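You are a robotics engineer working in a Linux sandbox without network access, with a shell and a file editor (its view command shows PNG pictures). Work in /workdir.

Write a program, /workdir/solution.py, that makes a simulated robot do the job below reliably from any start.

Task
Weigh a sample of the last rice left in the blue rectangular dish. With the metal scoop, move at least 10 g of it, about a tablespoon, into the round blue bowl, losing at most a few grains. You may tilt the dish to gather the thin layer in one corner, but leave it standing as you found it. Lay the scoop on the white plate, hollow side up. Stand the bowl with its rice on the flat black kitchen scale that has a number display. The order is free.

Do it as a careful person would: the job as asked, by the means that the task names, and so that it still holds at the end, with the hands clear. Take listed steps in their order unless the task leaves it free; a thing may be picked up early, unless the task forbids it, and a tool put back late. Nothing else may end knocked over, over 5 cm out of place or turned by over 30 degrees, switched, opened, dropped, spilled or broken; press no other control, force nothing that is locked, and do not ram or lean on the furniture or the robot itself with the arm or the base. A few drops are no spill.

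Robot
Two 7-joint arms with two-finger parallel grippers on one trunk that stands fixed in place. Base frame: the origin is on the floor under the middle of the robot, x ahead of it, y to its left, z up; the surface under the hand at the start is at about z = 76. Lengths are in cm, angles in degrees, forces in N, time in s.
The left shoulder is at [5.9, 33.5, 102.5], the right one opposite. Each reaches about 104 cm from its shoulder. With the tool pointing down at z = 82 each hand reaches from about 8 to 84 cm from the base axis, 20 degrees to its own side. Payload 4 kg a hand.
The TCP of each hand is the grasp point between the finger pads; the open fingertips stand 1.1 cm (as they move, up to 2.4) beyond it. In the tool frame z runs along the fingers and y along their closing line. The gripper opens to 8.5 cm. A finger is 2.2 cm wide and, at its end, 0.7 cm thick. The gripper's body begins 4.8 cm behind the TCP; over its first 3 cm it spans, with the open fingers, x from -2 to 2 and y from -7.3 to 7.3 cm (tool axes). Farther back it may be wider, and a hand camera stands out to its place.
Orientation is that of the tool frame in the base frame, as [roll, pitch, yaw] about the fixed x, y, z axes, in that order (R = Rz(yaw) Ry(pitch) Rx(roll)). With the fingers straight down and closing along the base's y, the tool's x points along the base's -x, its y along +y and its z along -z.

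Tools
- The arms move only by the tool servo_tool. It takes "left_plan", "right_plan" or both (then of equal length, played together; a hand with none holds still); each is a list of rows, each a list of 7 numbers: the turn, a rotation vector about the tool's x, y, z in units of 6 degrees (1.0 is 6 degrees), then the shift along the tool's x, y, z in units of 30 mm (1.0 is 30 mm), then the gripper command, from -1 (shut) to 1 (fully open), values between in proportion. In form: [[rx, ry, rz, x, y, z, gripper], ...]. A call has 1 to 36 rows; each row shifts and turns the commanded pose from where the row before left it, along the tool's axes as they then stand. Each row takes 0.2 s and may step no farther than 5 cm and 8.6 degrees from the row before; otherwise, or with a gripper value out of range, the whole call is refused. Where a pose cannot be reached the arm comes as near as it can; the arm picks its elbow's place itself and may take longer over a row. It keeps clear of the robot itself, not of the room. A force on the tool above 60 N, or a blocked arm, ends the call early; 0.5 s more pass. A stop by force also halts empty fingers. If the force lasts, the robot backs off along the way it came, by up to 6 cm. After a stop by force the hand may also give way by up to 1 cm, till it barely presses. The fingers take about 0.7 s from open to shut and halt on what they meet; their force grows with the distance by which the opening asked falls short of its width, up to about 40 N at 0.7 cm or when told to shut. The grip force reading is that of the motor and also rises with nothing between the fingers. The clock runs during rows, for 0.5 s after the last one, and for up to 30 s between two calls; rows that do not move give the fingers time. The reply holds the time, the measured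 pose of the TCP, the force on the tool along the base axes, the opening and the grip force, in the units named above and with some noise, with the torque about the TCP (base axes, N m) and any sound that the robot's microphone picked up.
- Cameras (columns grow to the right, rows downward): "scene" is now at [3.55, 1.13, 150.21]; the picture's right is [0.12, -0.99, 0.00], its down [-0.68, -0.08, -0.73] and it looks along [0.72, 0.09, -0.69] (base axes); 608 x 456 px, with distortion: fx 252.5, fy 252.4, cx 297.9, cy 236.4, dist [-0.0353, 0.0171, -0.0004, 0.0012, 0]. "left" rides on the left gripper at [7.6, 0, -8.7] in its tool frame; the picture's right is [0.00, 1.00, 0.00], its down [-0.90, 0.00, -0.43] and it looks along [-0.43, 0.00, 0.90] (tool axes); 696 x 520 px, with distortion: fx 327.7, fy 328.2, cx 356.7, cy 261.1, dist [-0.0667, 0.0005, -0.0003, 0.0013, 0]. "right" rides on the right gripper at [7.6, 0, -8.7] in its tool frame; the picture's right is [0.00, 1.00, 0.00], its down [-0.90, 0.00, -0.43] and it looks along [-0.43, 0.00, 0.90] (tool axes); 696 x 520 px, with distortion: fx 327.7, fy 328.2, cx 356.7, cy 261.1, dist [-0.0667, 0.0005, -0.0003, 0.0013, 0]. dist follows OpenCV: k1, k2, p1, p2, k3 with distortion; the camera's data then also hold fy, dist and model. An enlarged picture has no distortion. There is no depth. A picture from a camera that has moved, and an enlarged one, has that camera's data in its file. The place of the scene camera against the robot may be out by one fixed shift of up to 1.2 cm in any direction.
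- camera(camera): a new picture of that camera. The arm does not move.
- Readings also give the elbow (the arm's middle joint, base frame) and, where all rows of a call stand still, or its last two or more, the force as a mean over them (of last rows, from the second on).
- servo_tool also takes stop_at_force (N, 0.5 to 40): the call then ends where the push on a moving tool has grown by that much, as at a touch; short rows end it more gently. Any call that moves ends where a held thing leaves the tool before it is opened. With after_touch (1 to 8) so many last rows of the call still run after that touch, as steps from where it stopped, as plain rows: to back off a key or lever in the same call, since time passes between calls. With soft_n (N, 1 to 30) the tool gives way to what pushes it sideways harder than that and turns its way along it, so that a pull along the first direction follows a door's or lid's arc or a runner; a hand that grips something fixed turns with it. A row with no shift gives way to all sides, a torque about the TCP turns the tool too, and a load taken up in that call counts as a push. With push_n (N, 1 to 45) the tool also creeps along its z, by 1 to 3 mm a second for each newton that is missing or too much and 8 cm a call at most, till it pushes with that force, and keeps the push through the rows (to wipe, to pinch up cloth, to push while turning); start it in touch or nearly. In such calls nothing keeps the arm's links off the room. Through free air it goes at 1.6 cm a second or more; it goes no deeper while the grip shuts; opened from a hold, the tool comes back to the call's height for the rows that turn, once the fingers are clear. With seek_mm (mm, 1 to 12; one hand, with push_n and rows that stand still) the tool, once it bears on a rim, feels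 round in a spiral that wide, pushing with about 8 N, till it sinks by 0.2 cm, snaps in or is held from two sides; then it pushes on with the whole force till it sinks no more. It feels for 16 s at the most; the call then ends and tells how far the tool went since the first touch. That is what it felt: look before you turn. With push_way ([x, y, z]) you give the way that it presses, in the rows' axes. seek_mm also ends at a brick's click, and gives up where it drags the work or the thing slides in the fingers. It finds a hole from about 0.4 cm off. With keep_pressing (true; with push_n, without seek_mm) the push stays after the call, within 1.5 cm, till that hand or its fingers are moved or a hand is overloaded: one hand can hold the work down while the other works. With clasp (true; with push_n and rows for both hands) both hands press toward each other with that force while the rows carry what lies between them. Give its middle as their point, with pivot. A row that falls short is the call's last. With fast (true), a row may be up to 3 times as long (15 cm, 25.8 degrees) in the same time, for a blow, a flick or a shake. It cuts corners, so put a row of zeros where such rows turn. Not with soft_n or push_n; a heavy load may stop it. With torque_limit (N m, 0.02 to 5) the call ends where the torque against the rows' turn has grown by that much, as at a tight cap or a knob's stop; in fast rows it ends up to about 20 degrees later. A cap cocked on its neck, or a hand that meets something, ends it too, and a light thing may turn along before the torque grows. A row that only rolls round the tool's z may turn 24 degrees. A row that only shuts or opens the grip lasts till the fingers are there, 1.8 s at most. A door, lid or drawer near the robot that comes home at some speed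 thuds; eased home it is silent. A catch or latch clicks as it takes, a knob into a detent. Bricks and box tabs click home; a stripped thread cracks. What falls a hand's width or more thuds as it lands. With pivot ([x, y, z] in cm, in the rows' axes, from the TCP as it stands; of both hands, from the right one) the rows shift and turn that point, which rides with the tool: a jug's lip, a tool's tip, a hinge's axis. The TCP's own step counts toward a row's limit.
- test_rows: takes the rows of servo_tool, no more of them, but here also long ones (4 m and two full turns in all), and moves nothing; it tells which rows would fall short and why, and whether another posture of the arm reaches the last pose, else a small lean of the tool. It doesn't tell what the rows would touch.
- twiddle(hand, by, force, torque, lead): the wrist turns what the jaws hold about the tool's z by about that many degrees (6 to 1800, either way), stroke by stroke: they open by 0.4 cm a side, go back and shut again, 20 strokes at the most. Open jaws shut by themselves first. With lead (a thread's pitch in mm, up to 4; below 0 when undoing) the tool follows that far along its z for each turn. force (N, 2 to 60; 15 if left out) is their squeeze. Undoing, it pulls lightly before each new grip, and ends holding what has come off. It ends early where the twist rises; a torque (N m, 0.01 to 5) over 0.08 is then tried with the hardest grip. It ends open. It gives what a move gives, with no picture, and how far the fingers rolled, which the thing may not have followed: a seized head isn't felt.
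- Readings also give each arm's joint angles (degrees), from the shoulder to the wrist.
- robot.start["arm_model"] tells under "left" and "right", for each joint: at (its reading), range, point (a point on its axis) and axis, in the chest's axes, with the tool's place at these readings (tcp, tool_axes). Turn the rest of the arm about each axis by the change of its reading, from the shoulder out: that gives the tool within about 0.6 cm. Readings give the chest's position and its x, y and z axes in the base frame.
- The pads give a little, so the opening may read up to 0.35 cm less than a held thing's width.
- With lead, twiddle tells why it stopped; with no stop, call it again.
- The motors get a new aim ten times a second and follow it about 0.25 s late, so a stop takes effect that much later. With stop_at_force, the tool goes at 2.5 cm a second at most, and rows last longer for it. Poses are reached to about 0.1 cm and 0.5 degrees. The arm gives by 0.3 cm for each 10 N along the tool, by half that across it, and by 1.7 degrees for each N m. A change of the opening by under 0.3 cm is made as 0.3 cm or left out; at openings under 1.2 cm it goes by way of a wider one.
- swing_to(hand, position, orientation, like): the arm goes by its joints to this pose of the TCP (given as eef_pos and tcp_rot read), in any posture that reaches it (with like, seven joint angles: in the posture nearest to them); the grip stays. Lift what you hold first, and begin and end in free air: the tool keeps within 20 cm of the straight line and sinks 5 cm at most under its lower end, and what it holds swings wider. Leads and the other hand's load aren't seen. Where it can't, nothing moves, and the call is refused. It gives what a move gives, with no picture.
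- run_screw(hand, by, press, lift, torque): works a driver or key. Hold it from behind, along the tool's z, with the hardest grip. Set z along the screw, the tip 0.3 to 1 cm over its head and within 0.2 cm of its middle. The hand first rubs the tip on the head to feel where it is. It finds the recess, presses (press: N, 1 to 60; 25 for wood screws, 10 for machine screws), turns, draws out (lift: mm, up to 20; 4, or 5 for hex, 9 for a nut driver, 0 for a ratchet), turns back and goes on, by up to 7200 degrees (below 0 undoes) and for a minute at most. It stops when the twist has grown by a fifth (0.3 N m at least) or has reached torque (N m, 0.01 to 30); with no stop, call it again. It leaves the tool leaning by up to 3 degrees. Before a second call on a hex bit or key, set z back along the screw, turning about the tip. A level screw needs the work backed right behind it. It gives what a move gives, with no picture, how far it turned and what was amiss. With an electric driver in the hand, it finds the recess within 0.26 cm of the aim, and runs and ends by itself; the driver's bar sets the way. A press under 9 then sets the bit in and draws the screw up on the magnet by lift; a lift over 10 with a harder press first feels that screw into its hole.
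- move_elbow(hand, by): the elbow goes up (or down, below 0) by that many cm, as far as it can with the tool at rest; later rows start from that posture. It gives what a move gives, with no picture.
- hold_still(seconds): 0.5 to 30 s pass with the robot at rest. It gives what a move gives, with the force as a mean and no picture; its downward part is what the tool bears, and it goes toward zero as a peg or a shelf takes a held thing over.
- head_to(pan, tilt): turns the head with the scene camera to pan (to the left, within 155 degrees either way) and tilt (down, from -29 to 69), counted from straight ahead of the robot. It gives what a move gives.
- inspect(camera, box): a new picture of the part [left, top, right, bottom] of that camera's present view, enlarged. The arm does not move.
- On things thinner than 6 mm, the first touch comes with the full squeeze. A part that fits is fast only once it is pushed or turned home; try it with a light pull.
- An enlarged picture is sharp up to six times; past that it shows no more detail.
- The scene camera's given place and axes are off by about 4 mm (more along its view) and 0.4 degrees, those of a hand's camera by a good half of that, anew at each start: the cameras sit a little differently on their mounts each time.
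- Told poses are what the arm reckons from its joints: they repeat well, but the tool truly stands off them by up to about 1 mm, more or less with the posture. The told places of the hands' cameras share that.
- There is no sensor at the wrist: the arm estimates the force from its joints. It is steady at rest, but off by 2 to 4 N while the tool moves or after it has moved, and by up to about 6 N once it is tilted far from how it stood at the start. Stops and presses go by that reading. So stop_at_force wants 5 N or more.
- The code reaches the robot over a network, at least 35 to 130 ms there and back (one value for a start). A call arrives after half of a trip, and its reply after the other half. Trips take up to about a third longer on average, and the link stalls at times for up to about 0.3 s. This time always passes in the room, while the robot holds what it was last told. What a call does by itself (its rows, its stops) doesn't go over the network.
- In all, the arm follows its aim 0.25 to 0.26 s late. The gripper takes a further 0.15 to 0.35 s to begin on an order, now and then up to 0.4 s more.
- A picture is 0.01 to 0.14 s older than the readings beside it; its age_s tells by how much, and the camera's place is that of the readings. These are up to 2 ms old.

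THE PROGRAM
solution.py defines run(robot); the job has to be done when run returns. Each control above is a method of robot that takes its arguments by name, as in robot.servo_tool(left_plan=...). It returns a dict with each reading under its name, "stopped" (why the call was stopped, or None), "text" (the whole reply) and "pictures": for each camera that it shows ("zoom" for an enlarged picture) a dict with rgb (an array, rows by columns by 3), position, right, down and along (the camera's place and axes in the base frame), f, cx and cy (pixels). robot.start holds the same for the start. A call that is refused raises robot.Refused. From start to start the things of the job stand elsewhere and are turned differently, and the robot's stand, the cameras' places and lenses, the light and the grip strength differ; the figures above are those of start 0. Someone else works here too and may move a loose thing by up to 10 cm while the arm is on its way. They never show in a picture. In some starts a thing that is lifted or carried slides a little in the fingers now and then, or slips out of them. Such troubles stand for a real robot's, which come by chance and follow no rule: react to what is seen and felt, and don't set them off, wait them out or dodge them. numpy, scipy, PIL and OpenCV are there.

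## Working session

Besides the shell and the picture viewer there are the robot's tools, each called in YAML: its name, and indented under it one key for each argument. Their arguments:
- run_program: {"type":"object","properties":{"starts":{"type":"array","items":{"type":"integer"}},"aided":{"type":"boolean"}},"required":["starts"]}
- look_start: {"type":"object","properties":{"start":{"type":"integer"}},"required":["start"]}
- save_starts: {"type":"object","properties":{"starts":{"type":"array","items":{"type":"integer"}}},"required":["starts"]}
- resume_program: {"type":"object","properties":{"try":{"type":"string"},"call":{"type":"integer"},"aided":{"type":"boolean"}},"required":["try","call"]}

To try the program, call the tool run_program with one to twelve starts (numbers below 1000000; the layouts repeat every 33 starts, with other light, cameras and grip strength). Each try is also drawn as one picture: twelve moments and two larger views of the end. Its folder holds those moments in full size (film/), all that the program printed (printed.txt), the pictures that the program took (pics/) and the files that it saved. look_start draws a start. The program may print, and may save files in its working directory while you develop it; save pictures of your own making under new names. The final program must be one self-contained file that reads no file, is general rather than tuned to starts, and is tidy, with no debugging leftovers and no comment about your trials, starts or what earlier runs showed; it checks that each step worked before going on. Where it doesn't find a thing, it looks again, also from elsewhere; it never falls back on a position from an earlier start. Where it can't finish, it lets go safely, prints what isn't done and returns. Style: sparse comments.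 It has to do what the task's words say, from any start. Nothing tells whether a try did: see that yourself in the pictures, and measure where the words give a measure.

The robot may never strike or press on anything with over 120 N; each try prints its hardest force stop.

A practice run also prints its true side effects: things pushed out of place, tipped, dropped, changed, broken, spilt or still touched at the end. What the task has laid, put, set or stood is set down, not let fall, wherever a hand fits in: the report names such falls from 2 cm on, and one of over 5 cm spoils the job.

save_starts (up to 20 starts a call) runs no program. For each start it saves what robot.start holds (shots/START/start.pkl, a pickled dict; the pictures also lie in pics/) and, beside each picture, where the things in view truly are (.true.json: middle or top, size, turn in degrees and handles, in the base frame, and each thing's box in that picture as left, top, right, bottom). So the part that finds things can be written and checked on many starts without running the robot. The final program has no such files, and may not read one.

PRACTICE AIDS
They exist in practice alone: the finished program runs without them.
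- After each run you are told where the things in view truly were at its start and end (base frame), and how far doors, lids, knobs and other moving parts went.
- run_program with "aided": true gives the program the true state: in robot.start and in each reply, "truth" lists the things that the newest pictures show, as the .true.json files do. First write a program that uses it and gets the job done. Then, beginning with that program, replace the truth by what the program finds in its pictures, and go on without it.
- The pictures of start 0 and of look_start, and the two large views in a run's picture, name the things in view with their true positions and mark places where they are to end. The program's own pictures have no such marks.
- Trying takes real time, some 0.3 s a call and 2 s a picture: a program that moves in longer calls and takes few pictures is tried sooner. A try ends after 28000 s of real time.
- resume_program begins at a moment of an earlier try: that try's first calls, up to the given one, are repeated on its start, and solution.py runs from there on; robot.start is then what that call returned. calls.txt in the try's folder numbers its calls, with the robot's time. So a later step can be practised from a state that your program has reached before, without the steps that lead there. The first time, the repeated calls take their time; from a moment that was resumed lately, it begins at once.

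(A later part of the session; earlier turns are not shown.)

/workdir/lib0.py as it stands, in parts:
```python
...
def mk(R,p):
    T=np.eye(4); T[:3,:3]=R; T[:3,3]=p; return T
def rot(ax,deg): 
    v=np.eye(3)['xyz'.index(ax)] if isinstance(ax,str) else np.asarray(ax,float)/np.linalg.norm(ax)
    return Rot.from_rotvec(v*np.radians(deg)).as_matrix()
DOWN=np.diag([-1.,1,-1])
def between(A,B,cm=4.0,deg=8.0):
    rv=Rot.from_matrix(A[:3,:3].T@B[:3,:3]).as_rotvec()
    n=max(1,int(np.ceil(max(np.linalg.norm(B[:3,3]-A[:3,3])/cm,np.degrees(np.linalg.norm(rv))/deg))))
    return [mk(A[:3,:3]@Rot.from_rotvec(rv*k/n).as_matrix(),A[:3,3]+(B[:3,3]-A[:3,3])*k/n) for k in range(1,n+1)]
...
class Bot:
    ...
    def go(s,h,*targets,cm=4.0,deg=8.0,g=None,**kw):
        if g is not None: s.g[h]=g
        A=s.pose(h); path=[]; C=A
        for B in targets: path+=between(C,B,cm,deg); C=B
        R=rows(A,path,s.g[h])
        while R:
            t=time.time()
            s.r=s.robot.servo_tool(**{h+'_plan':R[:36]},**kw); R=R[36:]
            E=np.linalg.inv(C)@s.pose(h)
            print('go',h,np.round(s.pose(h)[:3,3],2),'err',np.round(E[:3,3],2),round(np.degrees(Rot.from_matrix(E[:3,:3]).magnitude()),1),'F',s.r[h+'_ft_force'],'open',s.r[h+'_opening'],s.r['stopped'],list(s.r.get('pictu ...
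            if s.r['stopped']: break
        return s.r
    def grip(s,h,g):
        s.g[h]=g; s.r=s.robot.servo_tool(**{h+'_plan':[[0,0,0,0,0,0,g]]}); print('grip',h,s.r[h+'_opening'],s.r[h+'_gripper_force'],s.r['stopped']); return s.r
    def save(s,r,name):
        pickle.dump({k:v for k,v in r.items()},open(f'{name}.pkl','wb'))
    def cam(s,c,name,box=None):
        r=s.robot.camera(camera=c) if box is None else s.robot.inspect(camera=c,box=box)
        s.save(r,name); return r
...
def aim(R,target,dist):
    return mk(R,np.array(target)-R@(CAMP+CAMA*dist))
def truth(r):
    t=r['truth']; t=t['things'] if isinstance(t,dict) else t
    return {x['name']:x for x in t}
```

run_program:
  starts: [6]
  aided: true

```text
start 6: the program ran to its end; ended at 25 s after 23 calls; force stops 0; side effects: none; picture: runs/003_start6/film.png
truly, at the start (base frame, cm): flour scoop middle [60.0, 27.0, 78.1], turned -180.0 degrees; oven dish middle [59.0, 7.0, 79.0], turned 90.0 degrees; cereal bowl middle [60.9, -23.0, 79.4], turned 84.0 degrees; side plate middle [64.5, 45.2, 77.0], turned -5.0 degrees; kitchen scale pan top [66.6, -41.0, 77.8], turned -90.0 degrees; sandwich press switch middle [70.7, -18.0, 78.8], turned to -7.0 degrees (shut -7.0, open 7.0); kitchen scale middle [64.8, -41.0, 76.9], turned -90.0 degrees; kitchen scale tare button middle [56.2, -46.5, 77.9], slid to -0.0 (shut 0.0, open 0.2); slow cooker heat dial middle [76.1, 41.0, 81.2], turned to 210.0 degrees (shut 210.0, open 0.0); sandwich press plate middle [82.1, -7.0, 85.3], turned to -0.0 degrees (shut 0.0, open 100.0); sandwich press middle [84.4, -7.0, 79.4], turned -90.0 degrees; slow cooker lid middle [89.1, 41.0, 96.5], turned -90.0 degrees
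truly, at the end (base frame, cm): flour scoop middle [60.0, 27.0, 78.1], turned -180.0 degrees; oven dish middle [59.0, 7.0, 79.0], turned 90.0 degrees; cereal bowl middle [60.9, -23.0, 79.4], turned 84.0 degrees; side plate middle [64.5, 45.2, 77.0], turned -5.0 degrees; kitchen scale pan top [66.6, -41.0, 77.8], turned -90.0 degrees; kitchen scale tare button middle [56.2, -46.5, 77.9], slid to -0.0 (shut 0.0, open 0.2); kitchen scale middle [64.8, -41.0, 76.9], turned -90.0 degrees; slow cooker heat dial middle [76.1, 41.0, 81.2], turned to 210.0 degrees (shut 210.0, open 0.0); slow cooker lid middle [89.1, 41.0, 96.5], turned -90.0 degrees; sandwich press plate middle [82.1, -7.0, 85.3], turned to -0.0 degrees (shut 0.0, open 100.0); slow cooker middle [89.1, 41.0, 85.0], turned -90.0 degrees; sandwich press middle [84.4, -7.0, 79.4], turned -90.0 degrees; rice tub middle [84.8, -41.0, 82.0], turned -90.0 degrees; induction plate heat dial middle [66.6, 81.1, 79.7], turned to 210.0 degrees (shut 210.0, open 0.0)
truly, parts that move: sandwich press switch turns from -7 (shut) to 7 (open) degrees: -7 at the start, -7 to -7 on the way, -7 at the end; kitchen scale tare button slides from 0 (shut) to 2 (open) mm: -0 at the start, -0 to -0 on the way, -0 at the end; slow cooker heat dial turns from 210 (shut) to 0 (open) degrees: 210 at the start, 210 to 210 on the way, 210 at the end; sandwich press plate turns from 0 (shut) to 100 (open) degrees: -0 at the start, -0 to -0 on the way, -0 at the end; induction plate heat dial turns from 210 (shut) to 0 (open) degrees: 210 at the start, 210 to 210 on the way, 210 at the end
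go right [ 44.99 -39.97 108.03] err [ 0.01  0.03 -0.03] 0.4 F [-0.4, -0.1, 0.1] open 8.53 None [] t 1.8 real 6.3
clock: 1.8
left_eef_pos: [48.84, 23.84, 99.95]
left_tcp_rot: [-179.9, 0.0, -179.9]
left_ft_force: [0.2, 0.3, 0.2]
left_torque: [-0.05, 0.06, 0.04]
left_opening: 8.53
left_gripper_force: 0.1
left_joint angles: [-11.6, 23.7, -34.1, 89.8, 13.8, 70.7, 155.0]
left_elbow: [22.1, 36.98, 141.11]
right_eef_pos: [44.99, -39.97, 108.03]
right_tcp_rot: [179.7, 0.2, 180.0]
right_ft_force: [-0.4, -0.1, 0.1]
right_torque: [0.25, 0.01, 0.15]
right_opening: 8.53
right_gripper_force: 0.1
right_joint angles: [-57.0, 24.7, -70.1, 85.6, 23.0, 85.6, 167.0]
right_elbow: [14.49, -47.79, 141.0]
right joints allow a turn about the tool's z of: [360.0, -40.0]
chest position: [-0.0, 0.01, 102.47]
chest axes: [[1.0, -0.0001, 0.0], [0.0001, 1.0, -0.0001], [0.0, 0.0001, 1.0]]
head pan, tilt: [4.8, 53.6]
go left [63.   26.99 93.1 ] err [ 0.14 -0.01 -0.07] 1.5 F [-1.0, 1.2, -0.9] open 8.53 None [] t 3.9 real 7.9
go left [62.98 27.06 93.16] err [-2.83 20.06  3.88] 1.7 F [-0.7, 1.1, -1.1] open 8.53 None [] t 4.8 real 3.4
go left [63.25 28.9  93.33] err [  2.83 -16.3    4.17] 1.8 F [-0.5, 0.8, -1.0] open 8.53 None [] t 6.3 real 4.9
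go left [45.94 27.3  88.11] err [-2.47  0.3   1.35] 8.9 F [0.9, 2.8, -1.7] open 8.53 None [] t 9.9 real 13.7
go left [45.25 25.11 88.35] err [-3.95 18.11  5.64] 8.4 F [1.8, 1.1, -0.4] open 8.53 None [] t 11.9 real 7.9
go left [ 44.88  44.92 105.07] err [ 0.12 -0.08 -0.07] 0.4 F [0.9, 0.2, -0.5] open 8.53 None [] t 16.1 real 15.3
go left [51.99 43.46 97.93] err [-3.22 -8.01 -7.32] 50.5 F [0.3, 1.1, -0.8] open 8.53 None [] t 18.1 real 7.8
go right [ 61.34 -25.38  97.93] err [ 3.11 -2.38 -0.35] 3.4 F [1.0, 0.0, 2.4] open 8.53 None [] t 20.7 real 9.3
go right [ 45.74 -23.3   88.39] err [-2.48 -0.3   0.98] 9.2 F [-1.2, 0.7, 0.8] open 8.53 None [] t 24.7 real 15.1
```

```bash
cd /workdir; ls runs/003_start6 runs/003_start6/*/; cat runs/003_start6/calls.txt; python3 -c "
import pickle
for n in ['sc_top','di_top','sc_back','sc_side','sc_topz']:
    r=pickle.load(open(f'runs/003_start6/{n}.pkl','rb')); print(r.keys()); print(r['text']); print({c:{a:(b if a!='rgb' else b.shape) for a,b in p.items()} for c,p in r['pictures'].items()})
"
```

```text
runs/003_start6:
bo_front.pkl
bo_top.pkl
calls.txt
di_front.pkl
di_top.pkl
di_topz.pkl
di_topzz.pkl
film
film.png
pics
pl_top.pkl
printed.txt
sc_back.pkl
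sc_side.pkl
sc_sidez.pkl
sc_top.pkl
sc_topz.pkl
scene.pkl
solution.py

runs/003_start6/film/:
00_0s.png
01_6s.png
02_6s.png
03_12s.png
04_12s.png
05_18s.png
06_18s.png
07_25s.png
08_25s.png
09_25s.png
10_25s.png
11_25s.png

runs/003_start6/pics/:
000_left.json
000_left.png
000_right.json
000_right.png
000_scene.json
000_scene.png
003_left.json
003_left.png
004_zoom.json
004_zoom.png
006_left.json
006_left.png
007_zoom.json
007_zoom.png
008_zoom.json
008_zoom.png
011_left.json
011_left.png
013_left.json
013_left.png
016_left.json
016_left.png
020_left.json
020_left.png
021_zoom.json
021_zoom.png
023_right.json
023_right.png
026_right.json
026_right.png
027_scene.json
027_scene.png
1 1.8 s servo_tool
2 3.9 s servo_tool
3 4.0 s camera
4 4.0 s inspect
5 4.8 s servo_tool
6 4.8 s camera
7 4.9 s inspect
8 5.0 s inspect
9 6.3 s servo_tool
10 6.4 s camera
11 9.9 s servo_tool
12 9.9 s camera
13 11.9 s servo_tool
14 12.0 s camera
15 16.1 s servo_tool
16 18.1 s servo_tool
17 18.1 s camera
18 18.2 s inspect
19 20.7 s servo_tool
20 20.7 s camera
21 24.7 s servo_tool
22 24.8 s camera
23 24.8 s camera
dict_keys(['stopped', 'text', 'taken', 'truth', 'pictures'])
taken
{'left': {'position': array([ 59.65,  27.05, 104.11]), 'right': array([-0.0048,  1.    , -0.0034]), 'down': array([0.9996, 0.0049, 0.0274]), 'along': array([ 0.0274, -0.0033, -0.9996]), 'f': 327.7, 'cx': 356.7, 'cy': 261.1, 'fy': 328.2, 'dist': array([-0.0667,  0.0005, -0.0003,  0.0013,  0.    ]), 'model': 'radial', 'age_s': 0.047, 'rgb': (520, 696, 3)}}
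dict_keys(['stopped', 'text', 'taken', 'truth', 'pictures'])
taken
{'left': {'position': array([ 59.57,  27.12, 104.18]), 'right': array([-0.0056,  1.    , -0.0035]), 'down': array([0.9995, 0.0057, 0.0298]), 'along': array([ 0.0298, -0.0033, -0.9995]), 'f': 327.7, 'cx': 356.7, 'cy': 261.1, 'fy': 328.2, 'dist': array([-0.0667,  0.0005, -0.0003,  0.0013,  0.    ]), 'model': 'radial', 'age_s': 0.044, 'rgb': (520, 696, 3)}}
dict_keys(['stopped', 'text', 'taken', 'truth', 'pictures'])
taken
{'left': {'position': array([34.69, 27.38, 90.65]), 'right': array([0.0024, 1.    , 0.    ]), 'down': array([ 0.4763, -0.0012,  0.8793]), 'along': array([ 0.8793, -0.0021, -0.4763]), 'f': 327.7, 'cx': 356.7, 'cy': 261.1, 'fy': 328.2, 'dist': array([-0.0667,  0.0005, -0.0003,  0.0013,  0.    ]), 'model': 'radial', 'age_s': 0.028, 'rgb': (520, 696, 3)}}
dict_keys(['stopped', 'text', 'taken', 'truth', 'pictures'])
taken
{'left': {'position': array([ 45.29,  50.63, 104.02]), 'right': array([ 0.6659,  0.7358, -0.1237]), 'down': array([ 0.6059, -0.4366,  0.665 ]), 'along': array([ 0.4353, -0.5177, -0.7365]), 'f': 327.7, 'cx': 356.7, 'cy': 261.1, 'fy': 328.2, 'dist': array([-0.0667,  0.0005, -0.0003,  0.0013,  0.    ]), 'model': 'radial', 'age_s': 0.03, 'rgb': (520, 696, 3)}}
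dict_keys(['stopped', 'text', '1.57 times; it has an f, cx and cy of its own', 'truth', 'pictures'])
1.57 times; it has an f, cx and cy of its own
{'zoom': {'position': array([ 59.61,  27.08, 104.12]), 'right': array([-0.0047,  1.    , -0.0034]), 'down': array([0.9996, 0.0048, 0.0289]), 'along': array([ 0.0289, -0.0033, -0.9996]), 'f': 515.5, 'cx': 343.0, 'cy': 260.3, 'age_s': 0.017, 'rgb': (517, 696, 3)}}
```

View /workdir/runs/003_start6/film.png

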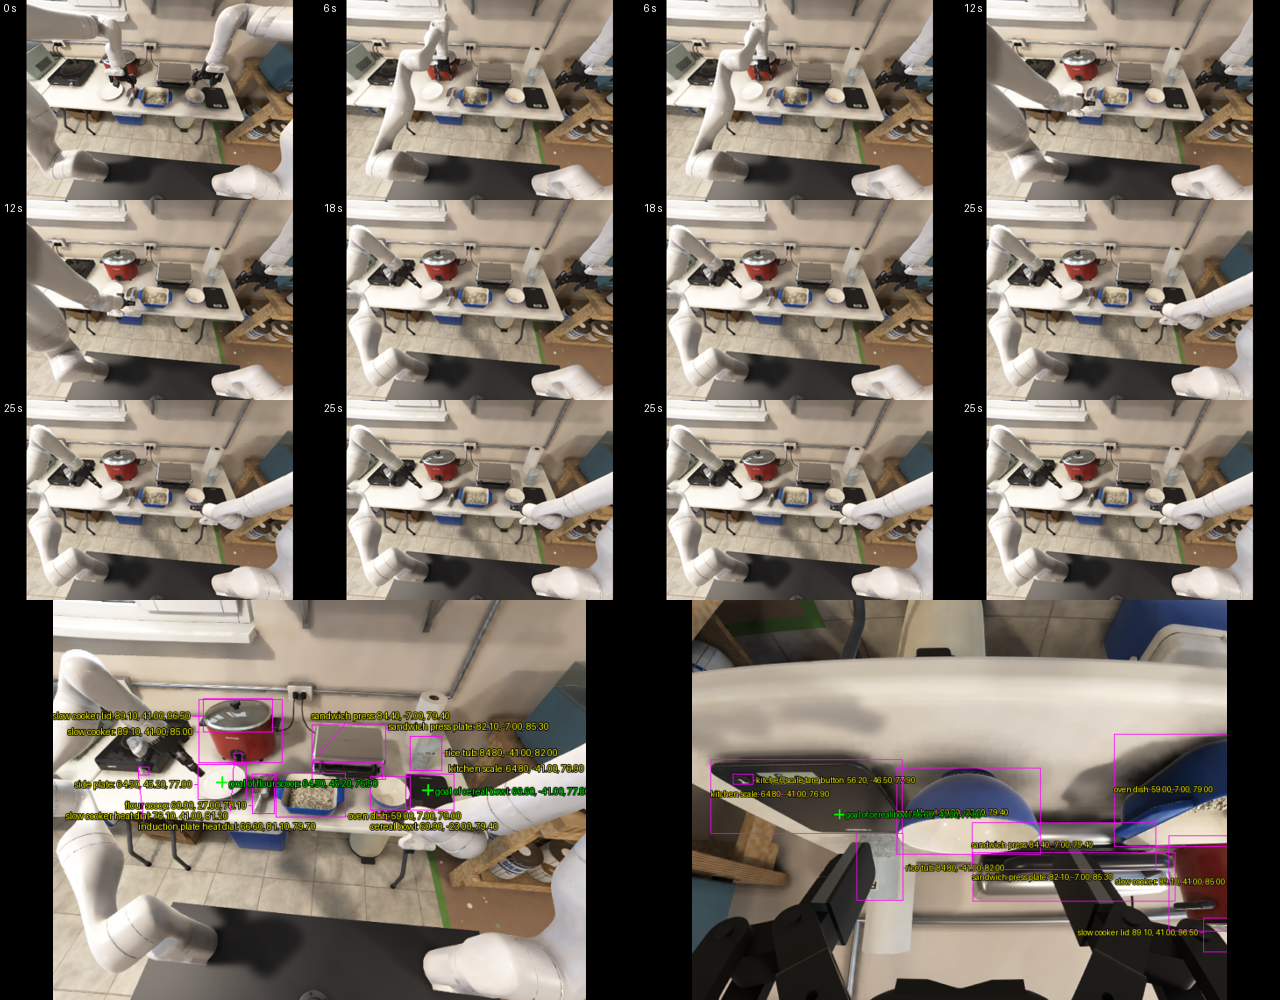

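View /workdir/runs/003_start6/pics/003_left.png

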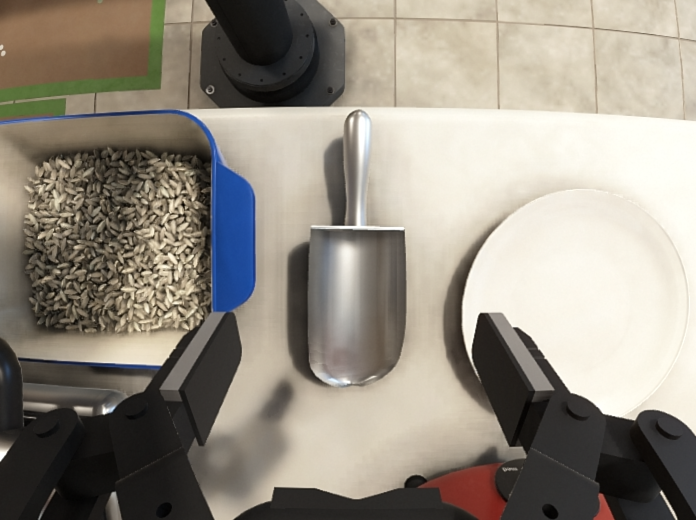

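View /workdir/runs/003_start6/pics/004_zoom.png

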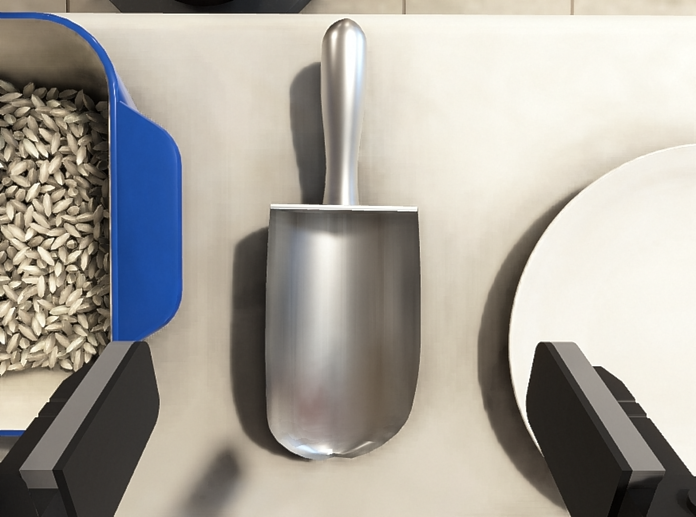

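View /workdir/runs/003_start6/pics/013_left.png

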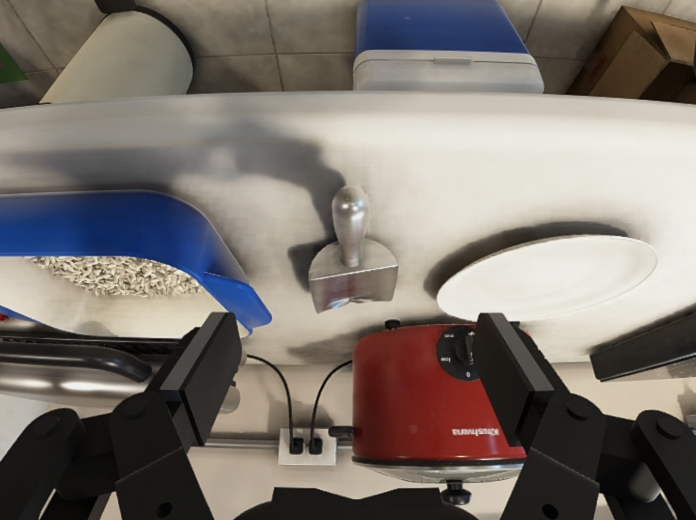

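View /workdir/runs/003_start6/pics/020_left.png

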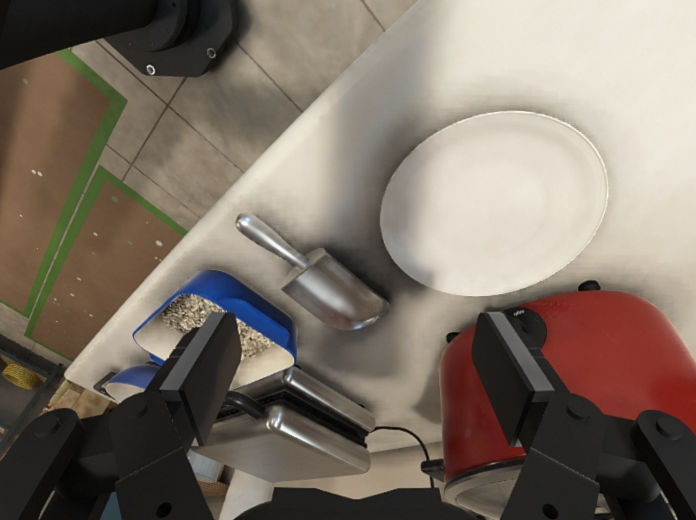

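View /workdir/runs/003_start6/pics/023_right.png

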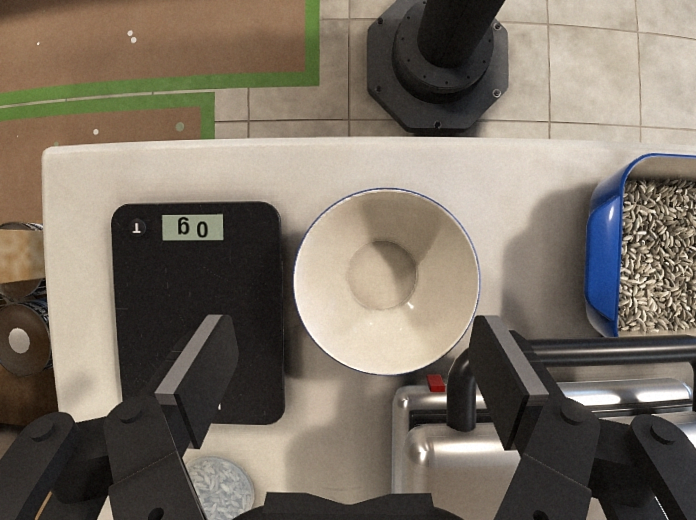

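```bash
cd /workdir; cat > kin.py <<'EOF'
import numpy as np, pickle
from lib0 import *
class Kin:
    def __init__(s,start,h):
        m=start['arm_model'][h]; c=np.array(start['chest position'])
        s.at=np.array(m['at']); s.rng=np.array(m['range']); s.pt=np.array(m['point'])+c; s.ax=np.array(m['axis']); s.ax/=np.linalg.norm(s.ax,axis=1)[:,None]
        s.T0=mk(Rot.from_matrix(np.array(m['tool_axes']).T).as_matrix(),np.array(m['tcp'])+c)
    def fk(s,q,jac=False):
        T=np.eye(4); P=[];A=[]
        Rs=Rot.from_rotvec(s.ax*np.radians(q-s.at)[:,None]).as_matrix()
        for i in range(7):
            P.append(T[:3,:3]@s.pt[i]+T[:3,3]); A.append(T[:3,:3]@s.ax[i])
            T=T@mk(Rs[i],s.pt[i]-Rs[i]@s.pt[i])
        T=T@s.T0
        if jac:
            P=np.array(P);A=np.array(A)
            return T,np.vstack([np.cross(A,T[:3,3]-P).T,A.T*20]),P
        return T
    def ik(s,G,q,it=60):
        q=np.array(q,float); mid=s.rng.mean(1); half=(s.rng[:,1]-s.rng[:,0])/2
        for k in range(it):
            T,J,P=s.fk(q,True)
            e=np.r_[G[:3,3]-T[:3,3],20*Rot.from_matrix(G[:3,:3]@T[:3,:3].T).as_rotvec()]
            u=(q-mid)/half; w=1/(1+200*np.abs(u)**16)
            Jw=J*w; Ji=(w[:,None]*J.T)@np.linalg.inv(Jw@J.T+0.3*np.eye(6))
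            d=Ji@e+(np.eye(7)-Ji@J)@(-0.15*u**9)*(k<it-10)
            d*=min(1,0.25/(np.abs(d).max()+1e-9))
            q=np.clip(q+np.degrees(d),s.rng[:,0],s.rng[:,1])
            if np.linalg.norm(e)<0.02 and np.abs(d).max()<2e-3: break
        return q,np.linalg.norm(e)
    def follow(s,q,*Ts):
        A=s.fk(q); worst=0
        for B in Ts:
            for C in between(A,B):
                q,e=s.ik(C,q,25); worst=max(worst,e)
            A=B
        return q,worst
S0=pickle.load(open('/workdir/shots/0/start.pkl','rb'))
KL,KR=Kin(S0,'left'),Kin(S0,'right')
if __name__=='__main__':
    np.set_printoptions(precision=1,suppress=True)
    print(KR.fk(np.array([-57.0, 24.7, -70.1, 85.6, 23.0, 85.6, 167.0])))
    print(KL.follow(KL.at,aim(rot('y',25.5)@DOWN,[60,27,78],26)))
    print(KL.follow(KL.at,aim(rot('z',-90)@rot('y',-35)@DOWN,[60,27,78],30)))
    print(KL.follow(KL.at,aim(rot('z',90)@rot('y',-35)@DOWN,[60,27,78],30)))
    print(KL.follow(KL.at,mk(rot('z',90)@DOWN,[50,27,100])))
    print(KR.follow(KR.at,mk(rot('z',90)@DOWN,[50,-27,100])))
    print(KL.follow(KL.at,mk(rot('z',-90)@DOWN,[50,27,100])))
EOF
python3 kin.py
```

```text
[[ -1.  -0.   0.  45.]
 [ -0.   1.   0. -40.]
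 [ -0.   0.  -1. 108.]
 [  0.   0.   0.   1.]]
(array([  3. ,  67.7, -12. ,  18.6,   7.7, 117. , 172.1]), np.float64(1.148503164472513))
(array([ -41.1,  104.7, -148.1,   75.8,   90.5,  117. ,  175. ]), np.float64(20.99350143039815))
(array([39.9, 59.3, 12.8, 47. , 18.4, 93.5, 56.6]), np.float64(0.004334466827492341))
(array([-16.7,  24.9, -36. ,  88.5,  15.1,  71.5,  68.4]), np.float64(0.019571783287781506))
(array([ -25. ,   76.7, -125.5,   89.8,   74.2,  117. ,  175. ]), np.float64(8.688782708556987))
(array([ -25. ,   76.7, -125.6,   89.8,   74.2,  117. ,  175. ]), np.float64(8.714878168069472))
```

```bash
cd /workdir; cat > t1.py <<'EOF'
from kin import *
np.set_printoptions(precision=1,suppress=True)
def G(yaw,tilt): return rot('z',yaw)@DOWN@rot('y',tilt)
print(G(180,0)); print(G(180,-45))
q,e=KL.follow(KL.at,mk(G(90,0),[50,27,100]),mk(G(180,0),[50,27,100]),mk(G(180,45),[50,27,92]));print(q,e, G(180,45))
for x in [49,53,58,63]:
  for t in [30,40,50]:
    print(x,t,KL.follow(q,mk(G(180,t),[x,27,79])))
EOF
python3 t1.py
```

```text
[[ 1. -0.  0.]
 [-0. -1.  0.]
 [ 0.  0. -1.]]
[[ 0.7 -0.  -0.7]
 [-0.  -1.   0. ]
 [-0.7  0.  -0.7]]
[ 38.4  16.2  28.8 143.4  -5.2 -21.9  -8.1] 0.019571783287781506 [[ 0.7 -0.   0.7]
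 [-0.  -1.  -0. ]
 [ 0.7  0.  -0.7]]
49 30 (array([-30.8,  59.3, -66. , 136.3, -62.7, -61. ,  64.2]), np.float64(0.01944689103161029))
49 40 (array([-30.7,  78.9, -76.5, 144.4, -49.3, -91. ,  61.8]), np.float64(0.004376866169786599))
49 50 (array([ -24.7,   84.1,  -66.7,  145. ,  -33.5, -105. ,   52.4]), np.float64(3.8120143946577305))
53 30 (array([ -6.7,  39.2, -23.4, 129.9, -47.6, -25.4,  41.9]), np.float64(0.006909308267301097))
53 40 (array([-31.6,  71.4, -69.8, 137.3, -48.4, -77.1,  62.9]), np.float64(0.011315973929988527))
53 50 (array([-29. ,  81.6, -67. , 143.6, -32.2, -94.9,  58.2]), np.float64(0.014855057804611892))
58 30 (array([ 11.6,  38.6,   3.4, 121.5, -15. , -10. ,   6. ]), np.float64(0.006401400987991504))
58 40 (array([-12.1,  47.3, -31.1, 129. , -36.6, -41.5,  36.5]), np.float64(0.005419839991127567))
58 50 (array([-29.5,  74.3, -62. , 134.8, -32.5, -80.1,  58. ]), np.float64(0.010341459354419009))
63 30 (array([ 12.2,  41.6,   6. , 112.1,  -6.9,  -3.2,  -1.7]), np.float64(0.004838220718116173))
63 40 (array([  2.1,  44.3,  -9.5, 120.3, -24.8, -26.6,  19.8]), np.float64(0.012049082446608272))
63 50 (array([-19.3,  59.3, -41.6, 126.2, -29.6, -58.8,  41.9]), np.float64(0.00839974384583332))
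```

```bash
cd /workdir; cat >> lib0.py <<'EOF'
def G(yaw,tilt): return rot('z',yaw)@DOWN@rot('y',tilt)
def zoom_at(b,c,pic,P,half,name):
    d=np.array(P)-pic['position']; z=d@pic['along']; u=pic['cx']+pic['f']*(d@pic['right'])/z; v=pic['cy']+pic['f']*(d@pic['down'])/z
    w=half*pic['f']/z; H,W=pic['rgb'].shape[:2]
    return b.cam(c,name,[int(max(0,u-w)),int(max(0,v-.75*w)),int(min(W,u+w)),int(min(H,v+.75*w))])
EOF
sed -i "s/if s.r\['stopped'\]: break/if s.r['stopped'] or 'short' in s.r['text']: print(s.r['text']); break/" lib0.py
cat > body.py <<'EOF'
def run(robot):
    b=Bot(robot); T=truth(robot.start)
    sc=np.array(T['flour scoop']['centre']); di=np.array(T['oven dish']['centre']); bo=np.array(T['cereal bowl']['centre']); pl=np.array(T['side plate']['centre'])
    h=np.array(T['flour scoop']['handles'][0]); SP=robot.start['pictures']['scene']
    b.go('right',aim(G(0,-10),di,24)); b.cam('right','di_top'); b.cam('right','di_topz',[200,140,520,380]); b.cam('right','di_topzz',[300,220,420,310])
    b.go('right',mk(G(0,0),[50,-20,100]))
    zoom_at(b,'scene',SP,di,16,'s_dish'); zoom_at(b,'scene',SP,bo,12,'s_bowl')
    R=G(180,40)
    b.go('left',mk(G(90,0),[55,27,100]),mk(G(170,0),[55,27,98]),mk(R,h-R[:,2]*10),g=0.2)
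    print(b.r['text']); b.cam('left','pre')
    b.go('left',mk(R,h-R[:,2]*0.7),cm=2.5); print(b.r['text']); b.cam('left','at')
    b.grip('left',-1); b.cam('left','shut')
    b.go('left',mk(R,h-R[:,2]*0.7+[0,0,8]),cm=2); b.cam('left','lifted'); print(b.r['text'])
    b.go('left',mk(G(90,40),[52,18,100])); print(b.r['text']); b.cam('left','held'); 
    zoom_at(b,'scene',SP,[52,10,100],15,'s_scoop_a')
    b.go('left',mk(rot('x',55)@G(180,40),[40,0,100])@np.eye(4)) if 0 else None
    b.go('left',mk(rot('y',-40)@G(90,40),[55,18,100])); print(b.r['text'])
    zoom_at(b,'scene',SP,[55,10,100],15,'s_scoop_b')
    b.go('left',mk(rot('y',42)@G(90,40),[45,18,100])); print(b.r['text'])
    zoom_at(b,'scene',SP,[45,10,100],15,'s_scoop_c')
    b.go('left',mk(G(90,40),[56,18,100]))
    b.go('right',aim(G(90,-30),[56,4,99],24)); print(b.r['text']); b.cam('right','r_scoop')
EOF
sed -i "s/aim(G(90,-30),\[56,4,99\],24)/aim(G(0,-35),[56,6,99],24)/" body.py
cat > t1.py <<'EOF'
from kin import *
np.set_printoptions(precision=1,suppress=True)
print(G(0,-10),G(0,10))
print(KR.follow(KR.at,aim(G(0,-10),[59,7,79],24)),aim(G(0,-10),[59,7,79],24)[:3,3])
print(KR.follow(KR.at,aim(G(0,-35),[56,6,99],24)),aim(G(0,-35),[56,6,99],24)[:3,3])
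q,e=KL.follow(KL.at,mk(G(90,0),[50,27,100]),mk(G(180,0),[50,27,100]),mk(G(180,40),[47,27,86]));print(q,e)
for T in [mk(G(90,40),[52,18,100]),mk(rot('y',-40)@G(90,40),[55,18,100]),mk(rot('y',42)@G(90,40),[45,18,100])]:
    q,e=KL.follow(q,T); print(q,e,T[:3,2])
EOF
python3 t1.py
```

```text
[[-1.   0.   0.2]
 [ 0.   1.   0. ]
 [-0.2  0.  -1. ]] [[-1.   0.  -0.2]
 [ 0.   1.   0. ]
 [ 0.2  0.  -1. ]]
(array([ 23.5,  50.9, -44. ,  65.8,  43.4,  71.3, 112.9]), np.float64(0.0013634755868983165)) [54.   7.  91.3]
(array([ 33. ,  25.9, -41.4,  83.9,  53.3,  70.8,  94.1]), np.float64(0.0016522735016184723)) [ 46.3   6.  108. ]
[-32.6  54.7 -77.7 145.  -62.3 -72.3  56. ] 0.5835488161896876
[ -17.9  101.1 -158.    95.3  -95.  -117.   175. ] 6.8043602213649175 [-0.  -0.6 -0.8]
[-55.6  39.  -70.1 119.2 -32.5  10.6 138.3] 7.469953521234008 [ 0.5 -0.6 -0.6]
[-27.2  49.5 -42.9  77.9 -16.5  90.6  65.8] 0.0027083004002213707 [-0.5 -0.6 -0.6]
```

```bash
cd /workdir; python3 - <<'EOF'
s=open('body.py').read()
s=s.replace("aim(G(0,-10),di,24)","aim(G(0,8),di,24)").replace("    b.go('left',mk(rot('x',55)@G(180,40),[40,0,100])@np.eye(4)) if 0 else None\n","")
s=s.replace("mk(R,h-R[:,2]*10)","mk(R,h-R[:,2]*4+[0,0,6])").replace("b.go('left',mk(R,h-R[:,2]*0.7),cm=2.5)","b.go('left',mk(R,h-R[:,2]*0.7+[0,0,3]),mk(R,h-R[:,2]*0.7),cm=2.5)")
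open('body.py','w').write(s)
EOF
cat lib0.py body.py > solution.py
```

```text
(no output)
```

run_program:
  starts: [6]
  aided: true

```text
start 6: the program ran to its end; ended at 31 s after 25 calls; force stops 0; side effects: scoop is still touched; picture: runs/004_start6/film.png
truly, at the start (base frame, cm): flour scoop middle [60.0, 27.0, 78.1], turned -180.0 degrees; oven dish middle [59.0, 7.0, 79.0], turned 90.0 degrees; cereal bowl middle [60.9, -23.0, 79.4], turned 84.0 degrees; side plate middle [64.5, 45.2, 77.0], turned -5.0 degrees; kitchen scale pan top [66.6, -41.0, 77.8], turned -90.0 degrees; sandwich press switch middle [70.7, -18.0, 78.8], turned to -7.0 degrees (shut -7.0, open 7.0); kitchen scale middle [64.8, -41.0, 76.9], turned -90.0 degrees; kitchen scale tare button middle [56.2, -46.5, 77.9], slid to -0.0 (shut 0.0, open 0.2); slow cooker heat dial middle [76.1, 41.0, 81.2], turned to 210.0 degrees (shut 210.0, open 0.0); sandwich press plate middle [82.1, -7.0, 85.3], turned to -0.0 degrees (shut 0.0, open 100.0); sandwich press middle [84.4, -7.0, 79.4], turned -90.0 degrees; slow cooker lid middle [89.1, 41.0, 96.5], turned -90.0 degrees
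truly, at the end (base frame, cm): flour scoop middle [56.5, 11.7, 96.5], turned 93.0 degrees; oven dish middle [59.0, 7.0, 79.0], turned 90.0 degrees; cereal bowl middle [60.9, -23.0, 79.4], turned 84.0 degrees; side plate middle [64.5, 45.2, 77.0], turned -5.0 degrees; kitchen scale pan top [66.6, -41.0, 77.8], turned -90.0 degrees; slow cooker heat dial middle [76.1, 41.0, 81.2], turned to 210.0 degrees (shut 210.0, open 0.0); sandwich press plate middle [82.1, -7.0, 85.3], turned to -0.0 degrees (shut 0.0, open 100.0); slow cooker lid middle [89.1, 41.0, 96.5], turned -90.0 degrees; sandwich press middle [84.4, -7.0, 79.4], turned -90.0 degrees; slow cooker middle [89.1, 41.0, 85.0], turned -90.0 degrees; sandwich press switch middle [70.7, -18.0, 78.8], turned to -7.0 degrees (shut -7.0, open 7.0)
truly, parts that move: sandwich press switch turns from -7 (shut) to 7 (open) degrees: -7 at the start, -7 to -7 on the way, -7 at the end; kitchen scale tare button slides from 0 (shut) to 2 (open) mm: -0 at the start, -0 to -0 on the way, -0 at the end; slow cooker heat dial turns from 210 (shut) to 0 (open) degrees: 210 at the start, 210 to 210 on the way, 210 at the end; sandwich press plate turns from 0 (shut) to 100 (open) degrees: -0 at the start, -0 to -0 on the way, -0 at the end
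ce: 31.7
left_joint angles: [-58.4, 61.9, -94.4, 119.1, 75.2, 26.6, 37.6]
left_elbow: [24.31, 65.0, 122.81]
right_eef_pos: [49.99, -20.08, 99.93]
right_tcp_rot: [179.9, -0.2, -180.0]
right_ft_force: [-0.4, 0.1, 0.6]
right_torque: [0.15, -0.16, 0.24]
right_opening: 8.53
right_gripper_force: 0.1
right_joint angles: [-19.5, 35.2, -60.8, 85.1, 30.7, 77.9, 136.6]
right_elbow: [28.12, -41.69, 137.2]
left joints allow a turn about the tool's z of: [140.0, -350.0]
chest position: [0.01, 0.01, 102.47]
chest axes: [[1.0, 0.0, -0.0001], [0.0, 1.0, -0.0001], [0.0001, 0.0001, 1.0]]
head pan, tilt: [4.8, 53.6]
go left [ 45.01  18.04 100.04] err [-0.01  0.02 -0.05] 0.4 F [-0.2, 1.0, -2.4] open 2.15 None [] t 26.7 real 25.6
clock: 26.7
left_eef_pos: [45.01, 18.04, 100.04]
left_tcp_rot: [130.7, -28.3, -61.1]
left_ft_force: [-0.2, 1.0, -2.4]
left_torque: [-0.09, -0.04, 0.33]
left_opening: 2.15
left_gripper_force: 31.8
left_joint angles: [-37.3, 73.0, -89.4, 77.2, 18.3, 90.7, 31.9]
left_elbow: [37.2, 58.22, 115.4]
right_eef_pos: [49.98, -20.11, 99.94]
right_tcp_rot: [179.9, -0.2, -180.0]
right_ft_force: [-0.3, 0.8, 0.9]
right_torque: [0.07, 0.0, 0.12]
right_opening: 8.53
right_gripper_force: 0.1
right_joint angles: [-19.5, 35.2, -60.8, 85.2, 30.7, 77.9, 136.6]
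right_elbow: [28.12, -41.69, 137.2]
left joints allow a turn about the tool's z of: [180.0, -260.0]
chest position: [-0.0, 0.0, 102.47]
chest axes: [[1.0, 0.0, 0.0], [0.0, 1.0, 0.0], [0.0, 0.0, 1.0]]
head pan, tilt: [4.8, 53.6]
go left [ 55.93  18.01 100.07] err [ 0.04  0.07 -0.06] 0.5 F [0.3, 0.6, -1.2] open 2.15 None [] t 28.5 real 13.5
go right [ 46.21   6.15 108.02] err [ 0.1   0.15 -0.05] 0.4 F [-1.6, -0.1, -0.2] open 8.53 None [] t 30.6 real 15.6
clock: 30.6
left_eef_pos: [55.92, 18.08, 100.05]
left_tcp_rot: [179.5, -40.1, -89.3]
left_ft_force: [0.6, 1.0, -2.0]
left_torque: [-0.11, -0.1, 0.02]
left_opening: 2.15
left_gripper_force: 32.2
left_joint angles: [-42.1, 68.1, -96.1, 83.9, 39.4, 70.0, 48.2]
left_elbow: [33.99, 59.91, 118.77]
right_eef_pos: [46.21, 6.15, 108.02]
right_tcp_rot: [-180.0, 35.4, -179.9]
right_ft_force: [-1.6, -0.1, -0.2]
right_torque: [0.02, -0.28, 0.17]
right_opening: 8.53
right_gripper_force: 0.1
right_joint angles: [29.3, 28.0, -48.7, 84.1, 57.5, 73.6, 91.4]
right_elbow: [23.21, -24.2, 139.91]
right joints allow a turn about the tool's z of: [280.0, -90.0]
chest position: [-0.0, 0.0, 102.47]
chest axes: [[1.0, 0.0001, 0.0], [-0.0001, 1.0, 0.0], [0.0, 0.0, 1.0]]
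head pan, tilt: [4.8, 53.6]
```

```bash
cd /workdir; grep -E "^go|^grip|left_joint|left_elb" runs/004_start6/printed.txt | cut -c1-200; ls runs/004_start6/pics/*.png; cat > mont.py <<'EOF'
import sys,glob
from PIL import Image, ImageDraw
def mont(files,out,cols=3,w=600):
    ims=[Image.open(f).convert('RGB') for f in files]
    h=int(w*0.75); M=Image.new('RGB',(w*cols,h*((len(ims)+cols-1)//cols)))
    for i,(im,f) in enumerate(zip(ims,files)):
        s=min(w/im.width,h/im.height); im=im.resize((int(im.width*s),int(im.height*s)),Image.LANCZOS)
        ImageDraw.Draw(im).text((4,4),f.split('/')[-1],fill=(255,0,0)); M.paste(im,(w*(i%cols),h*(i//cols)))
    M.save(out)
if __name__=='__main__':
    mont(sys.argv[4:],sys.argv[1],int(sys.argv[2]),int(sys.argv[3]))
EOF
python3 mont.py v/a.png 3 640 $(ls runs/004_start6/pics/*.png | tail -n +4 | head -6); python3 mont.py v/b.png 3 640 $(ls runs/004_start6/pics/*.png | tail -n +10)
```

```text
go right [58.07  7.   92.24] err [ 0.02  0.   -0.03] 0.1 F [-0.6, -0.9, 0.9] open 8.53 None [] t 2.5 real 12.1
go right [ 49.95 -20.13  99.97] err [ 0.05 -0.13  0.03] 0.2 F [0.1, 0.8, 0.9] open 8.53 None [] t 5.1 real 13.1
go left [50.77 26.93 87.54] err [-0.06 -0.03 -0.02] 0.2 F [2.9, 1.2, 1.0] open 5.13 None [] t 12.1 real 35.5
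left_joint angles: [30.2, 23.4, 21.2, 140.5, -1.7, -21.7, -11.8]
left_elbow: [20.89, 25.01, 141.0]
go left [52.98 26.88 79.05] err [0.03 0.02 0.01] 0.4 F [1.5, 2.8, 0.8] open 5.13 None [] t 13.7 real 8.9
left_joint angles: [23.4, 41.5, 15.3, 139.1, 1.1, -38.6, -16.2]
left_elbow: [31.89, 22.4, 133.9]
grip left 2.2 31.6 None
go left [52.97 26.86 87.03] err [0.01 0.04 0.02] 0.4 F [2.4, 1.2, -0.8] open 2.2 None [] t 17.2 real 11.9
left_joint angles: [27.9, 25.7, 19.5, 137.1, -1.2, -20.7, -11.9]
left_elbow: [22.6, 24.9, 140.29]
go left [52.07 17.94 99.98] err [ 0.03 -0.07  0.05] 0.2 F [-0.1, 0.7, -1.8] open 2.2 None [] t 21.4 real 29.6
left_joint angles: [-46.0, 67.2, -98.3, 92.1, 39.7, 66.8, 44.9]
left_elbow: [31.91, 61.61, 119.39]
go left [54.95 18.06 99.98] err [-0.04  0.05 -0.05] 0.4 F [1.5, 2.4, -0.9] open 2.2 None [] t 23.1 real 10.6
left_joint angles: [-58.4, 61.9, -94.4, 119.1, 75.2, 26.6, 37.6]
left_elbow: [24.31, 65.0, 122.81]
go left [ 45.01  18.04 100.04] err [-0.01  0.02 -0.05] 0.4 F [-0.2, 1.0, -2.4] open 2.15 None [] t 26.7 real 25.6
left_joint angles: [-37.3, 73.0, -89.4, 77.2, 18.3, 90.7, 31.9]
left_elbow: [37.2, 58.22, 115.4]
go left [ 55.93  18.01 100.07] err [ 0.04  0.07 -0.06] 0.5 F [0.3, 0.6, -1.2] open 2.15 None [] t 28.5 real 13.5
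go right [ 46.21   6.15 108.02] err [ 0.1   0.15 -0.05] 0.4 F [-1.6, -0.1, -0.2] open 8.53 None [] t 30.6 real 15.6
left_joint angles: [-42.1, 68.1, -96.1, 83.9, 39.4, 70.0, 48.2]
left_elbow: [33.99, 59.91, 118.77]
runs/004_start6/pics/000_left.png
runs/004_start6/pics/000_right.png
runs/004_start6/pics/000_scene.png
runs/004_start6/pics/002_right.png
runs/004_start6/pics/003_zoom.png
runs/004_start6/pics/004_zoom.png
runs/004_start6/pics/007_zoom.png
runs/004_start6/pics/008_zoom.png
runs/004_start6/pics/011_left.png
runs/004_start6/pics/013_left.png
runs/004_start6/pics/015_left.png
runs/004_start6/pics/018_left.png
runs/004_start6/pics/020_left.png
runs/004_start6/pics/021_zoom.png
runs/004_start6/pics/024_zoom.png
runs/004_start6/pics/026_zoom.png
runs/004_start6/pics/030_right.png
```

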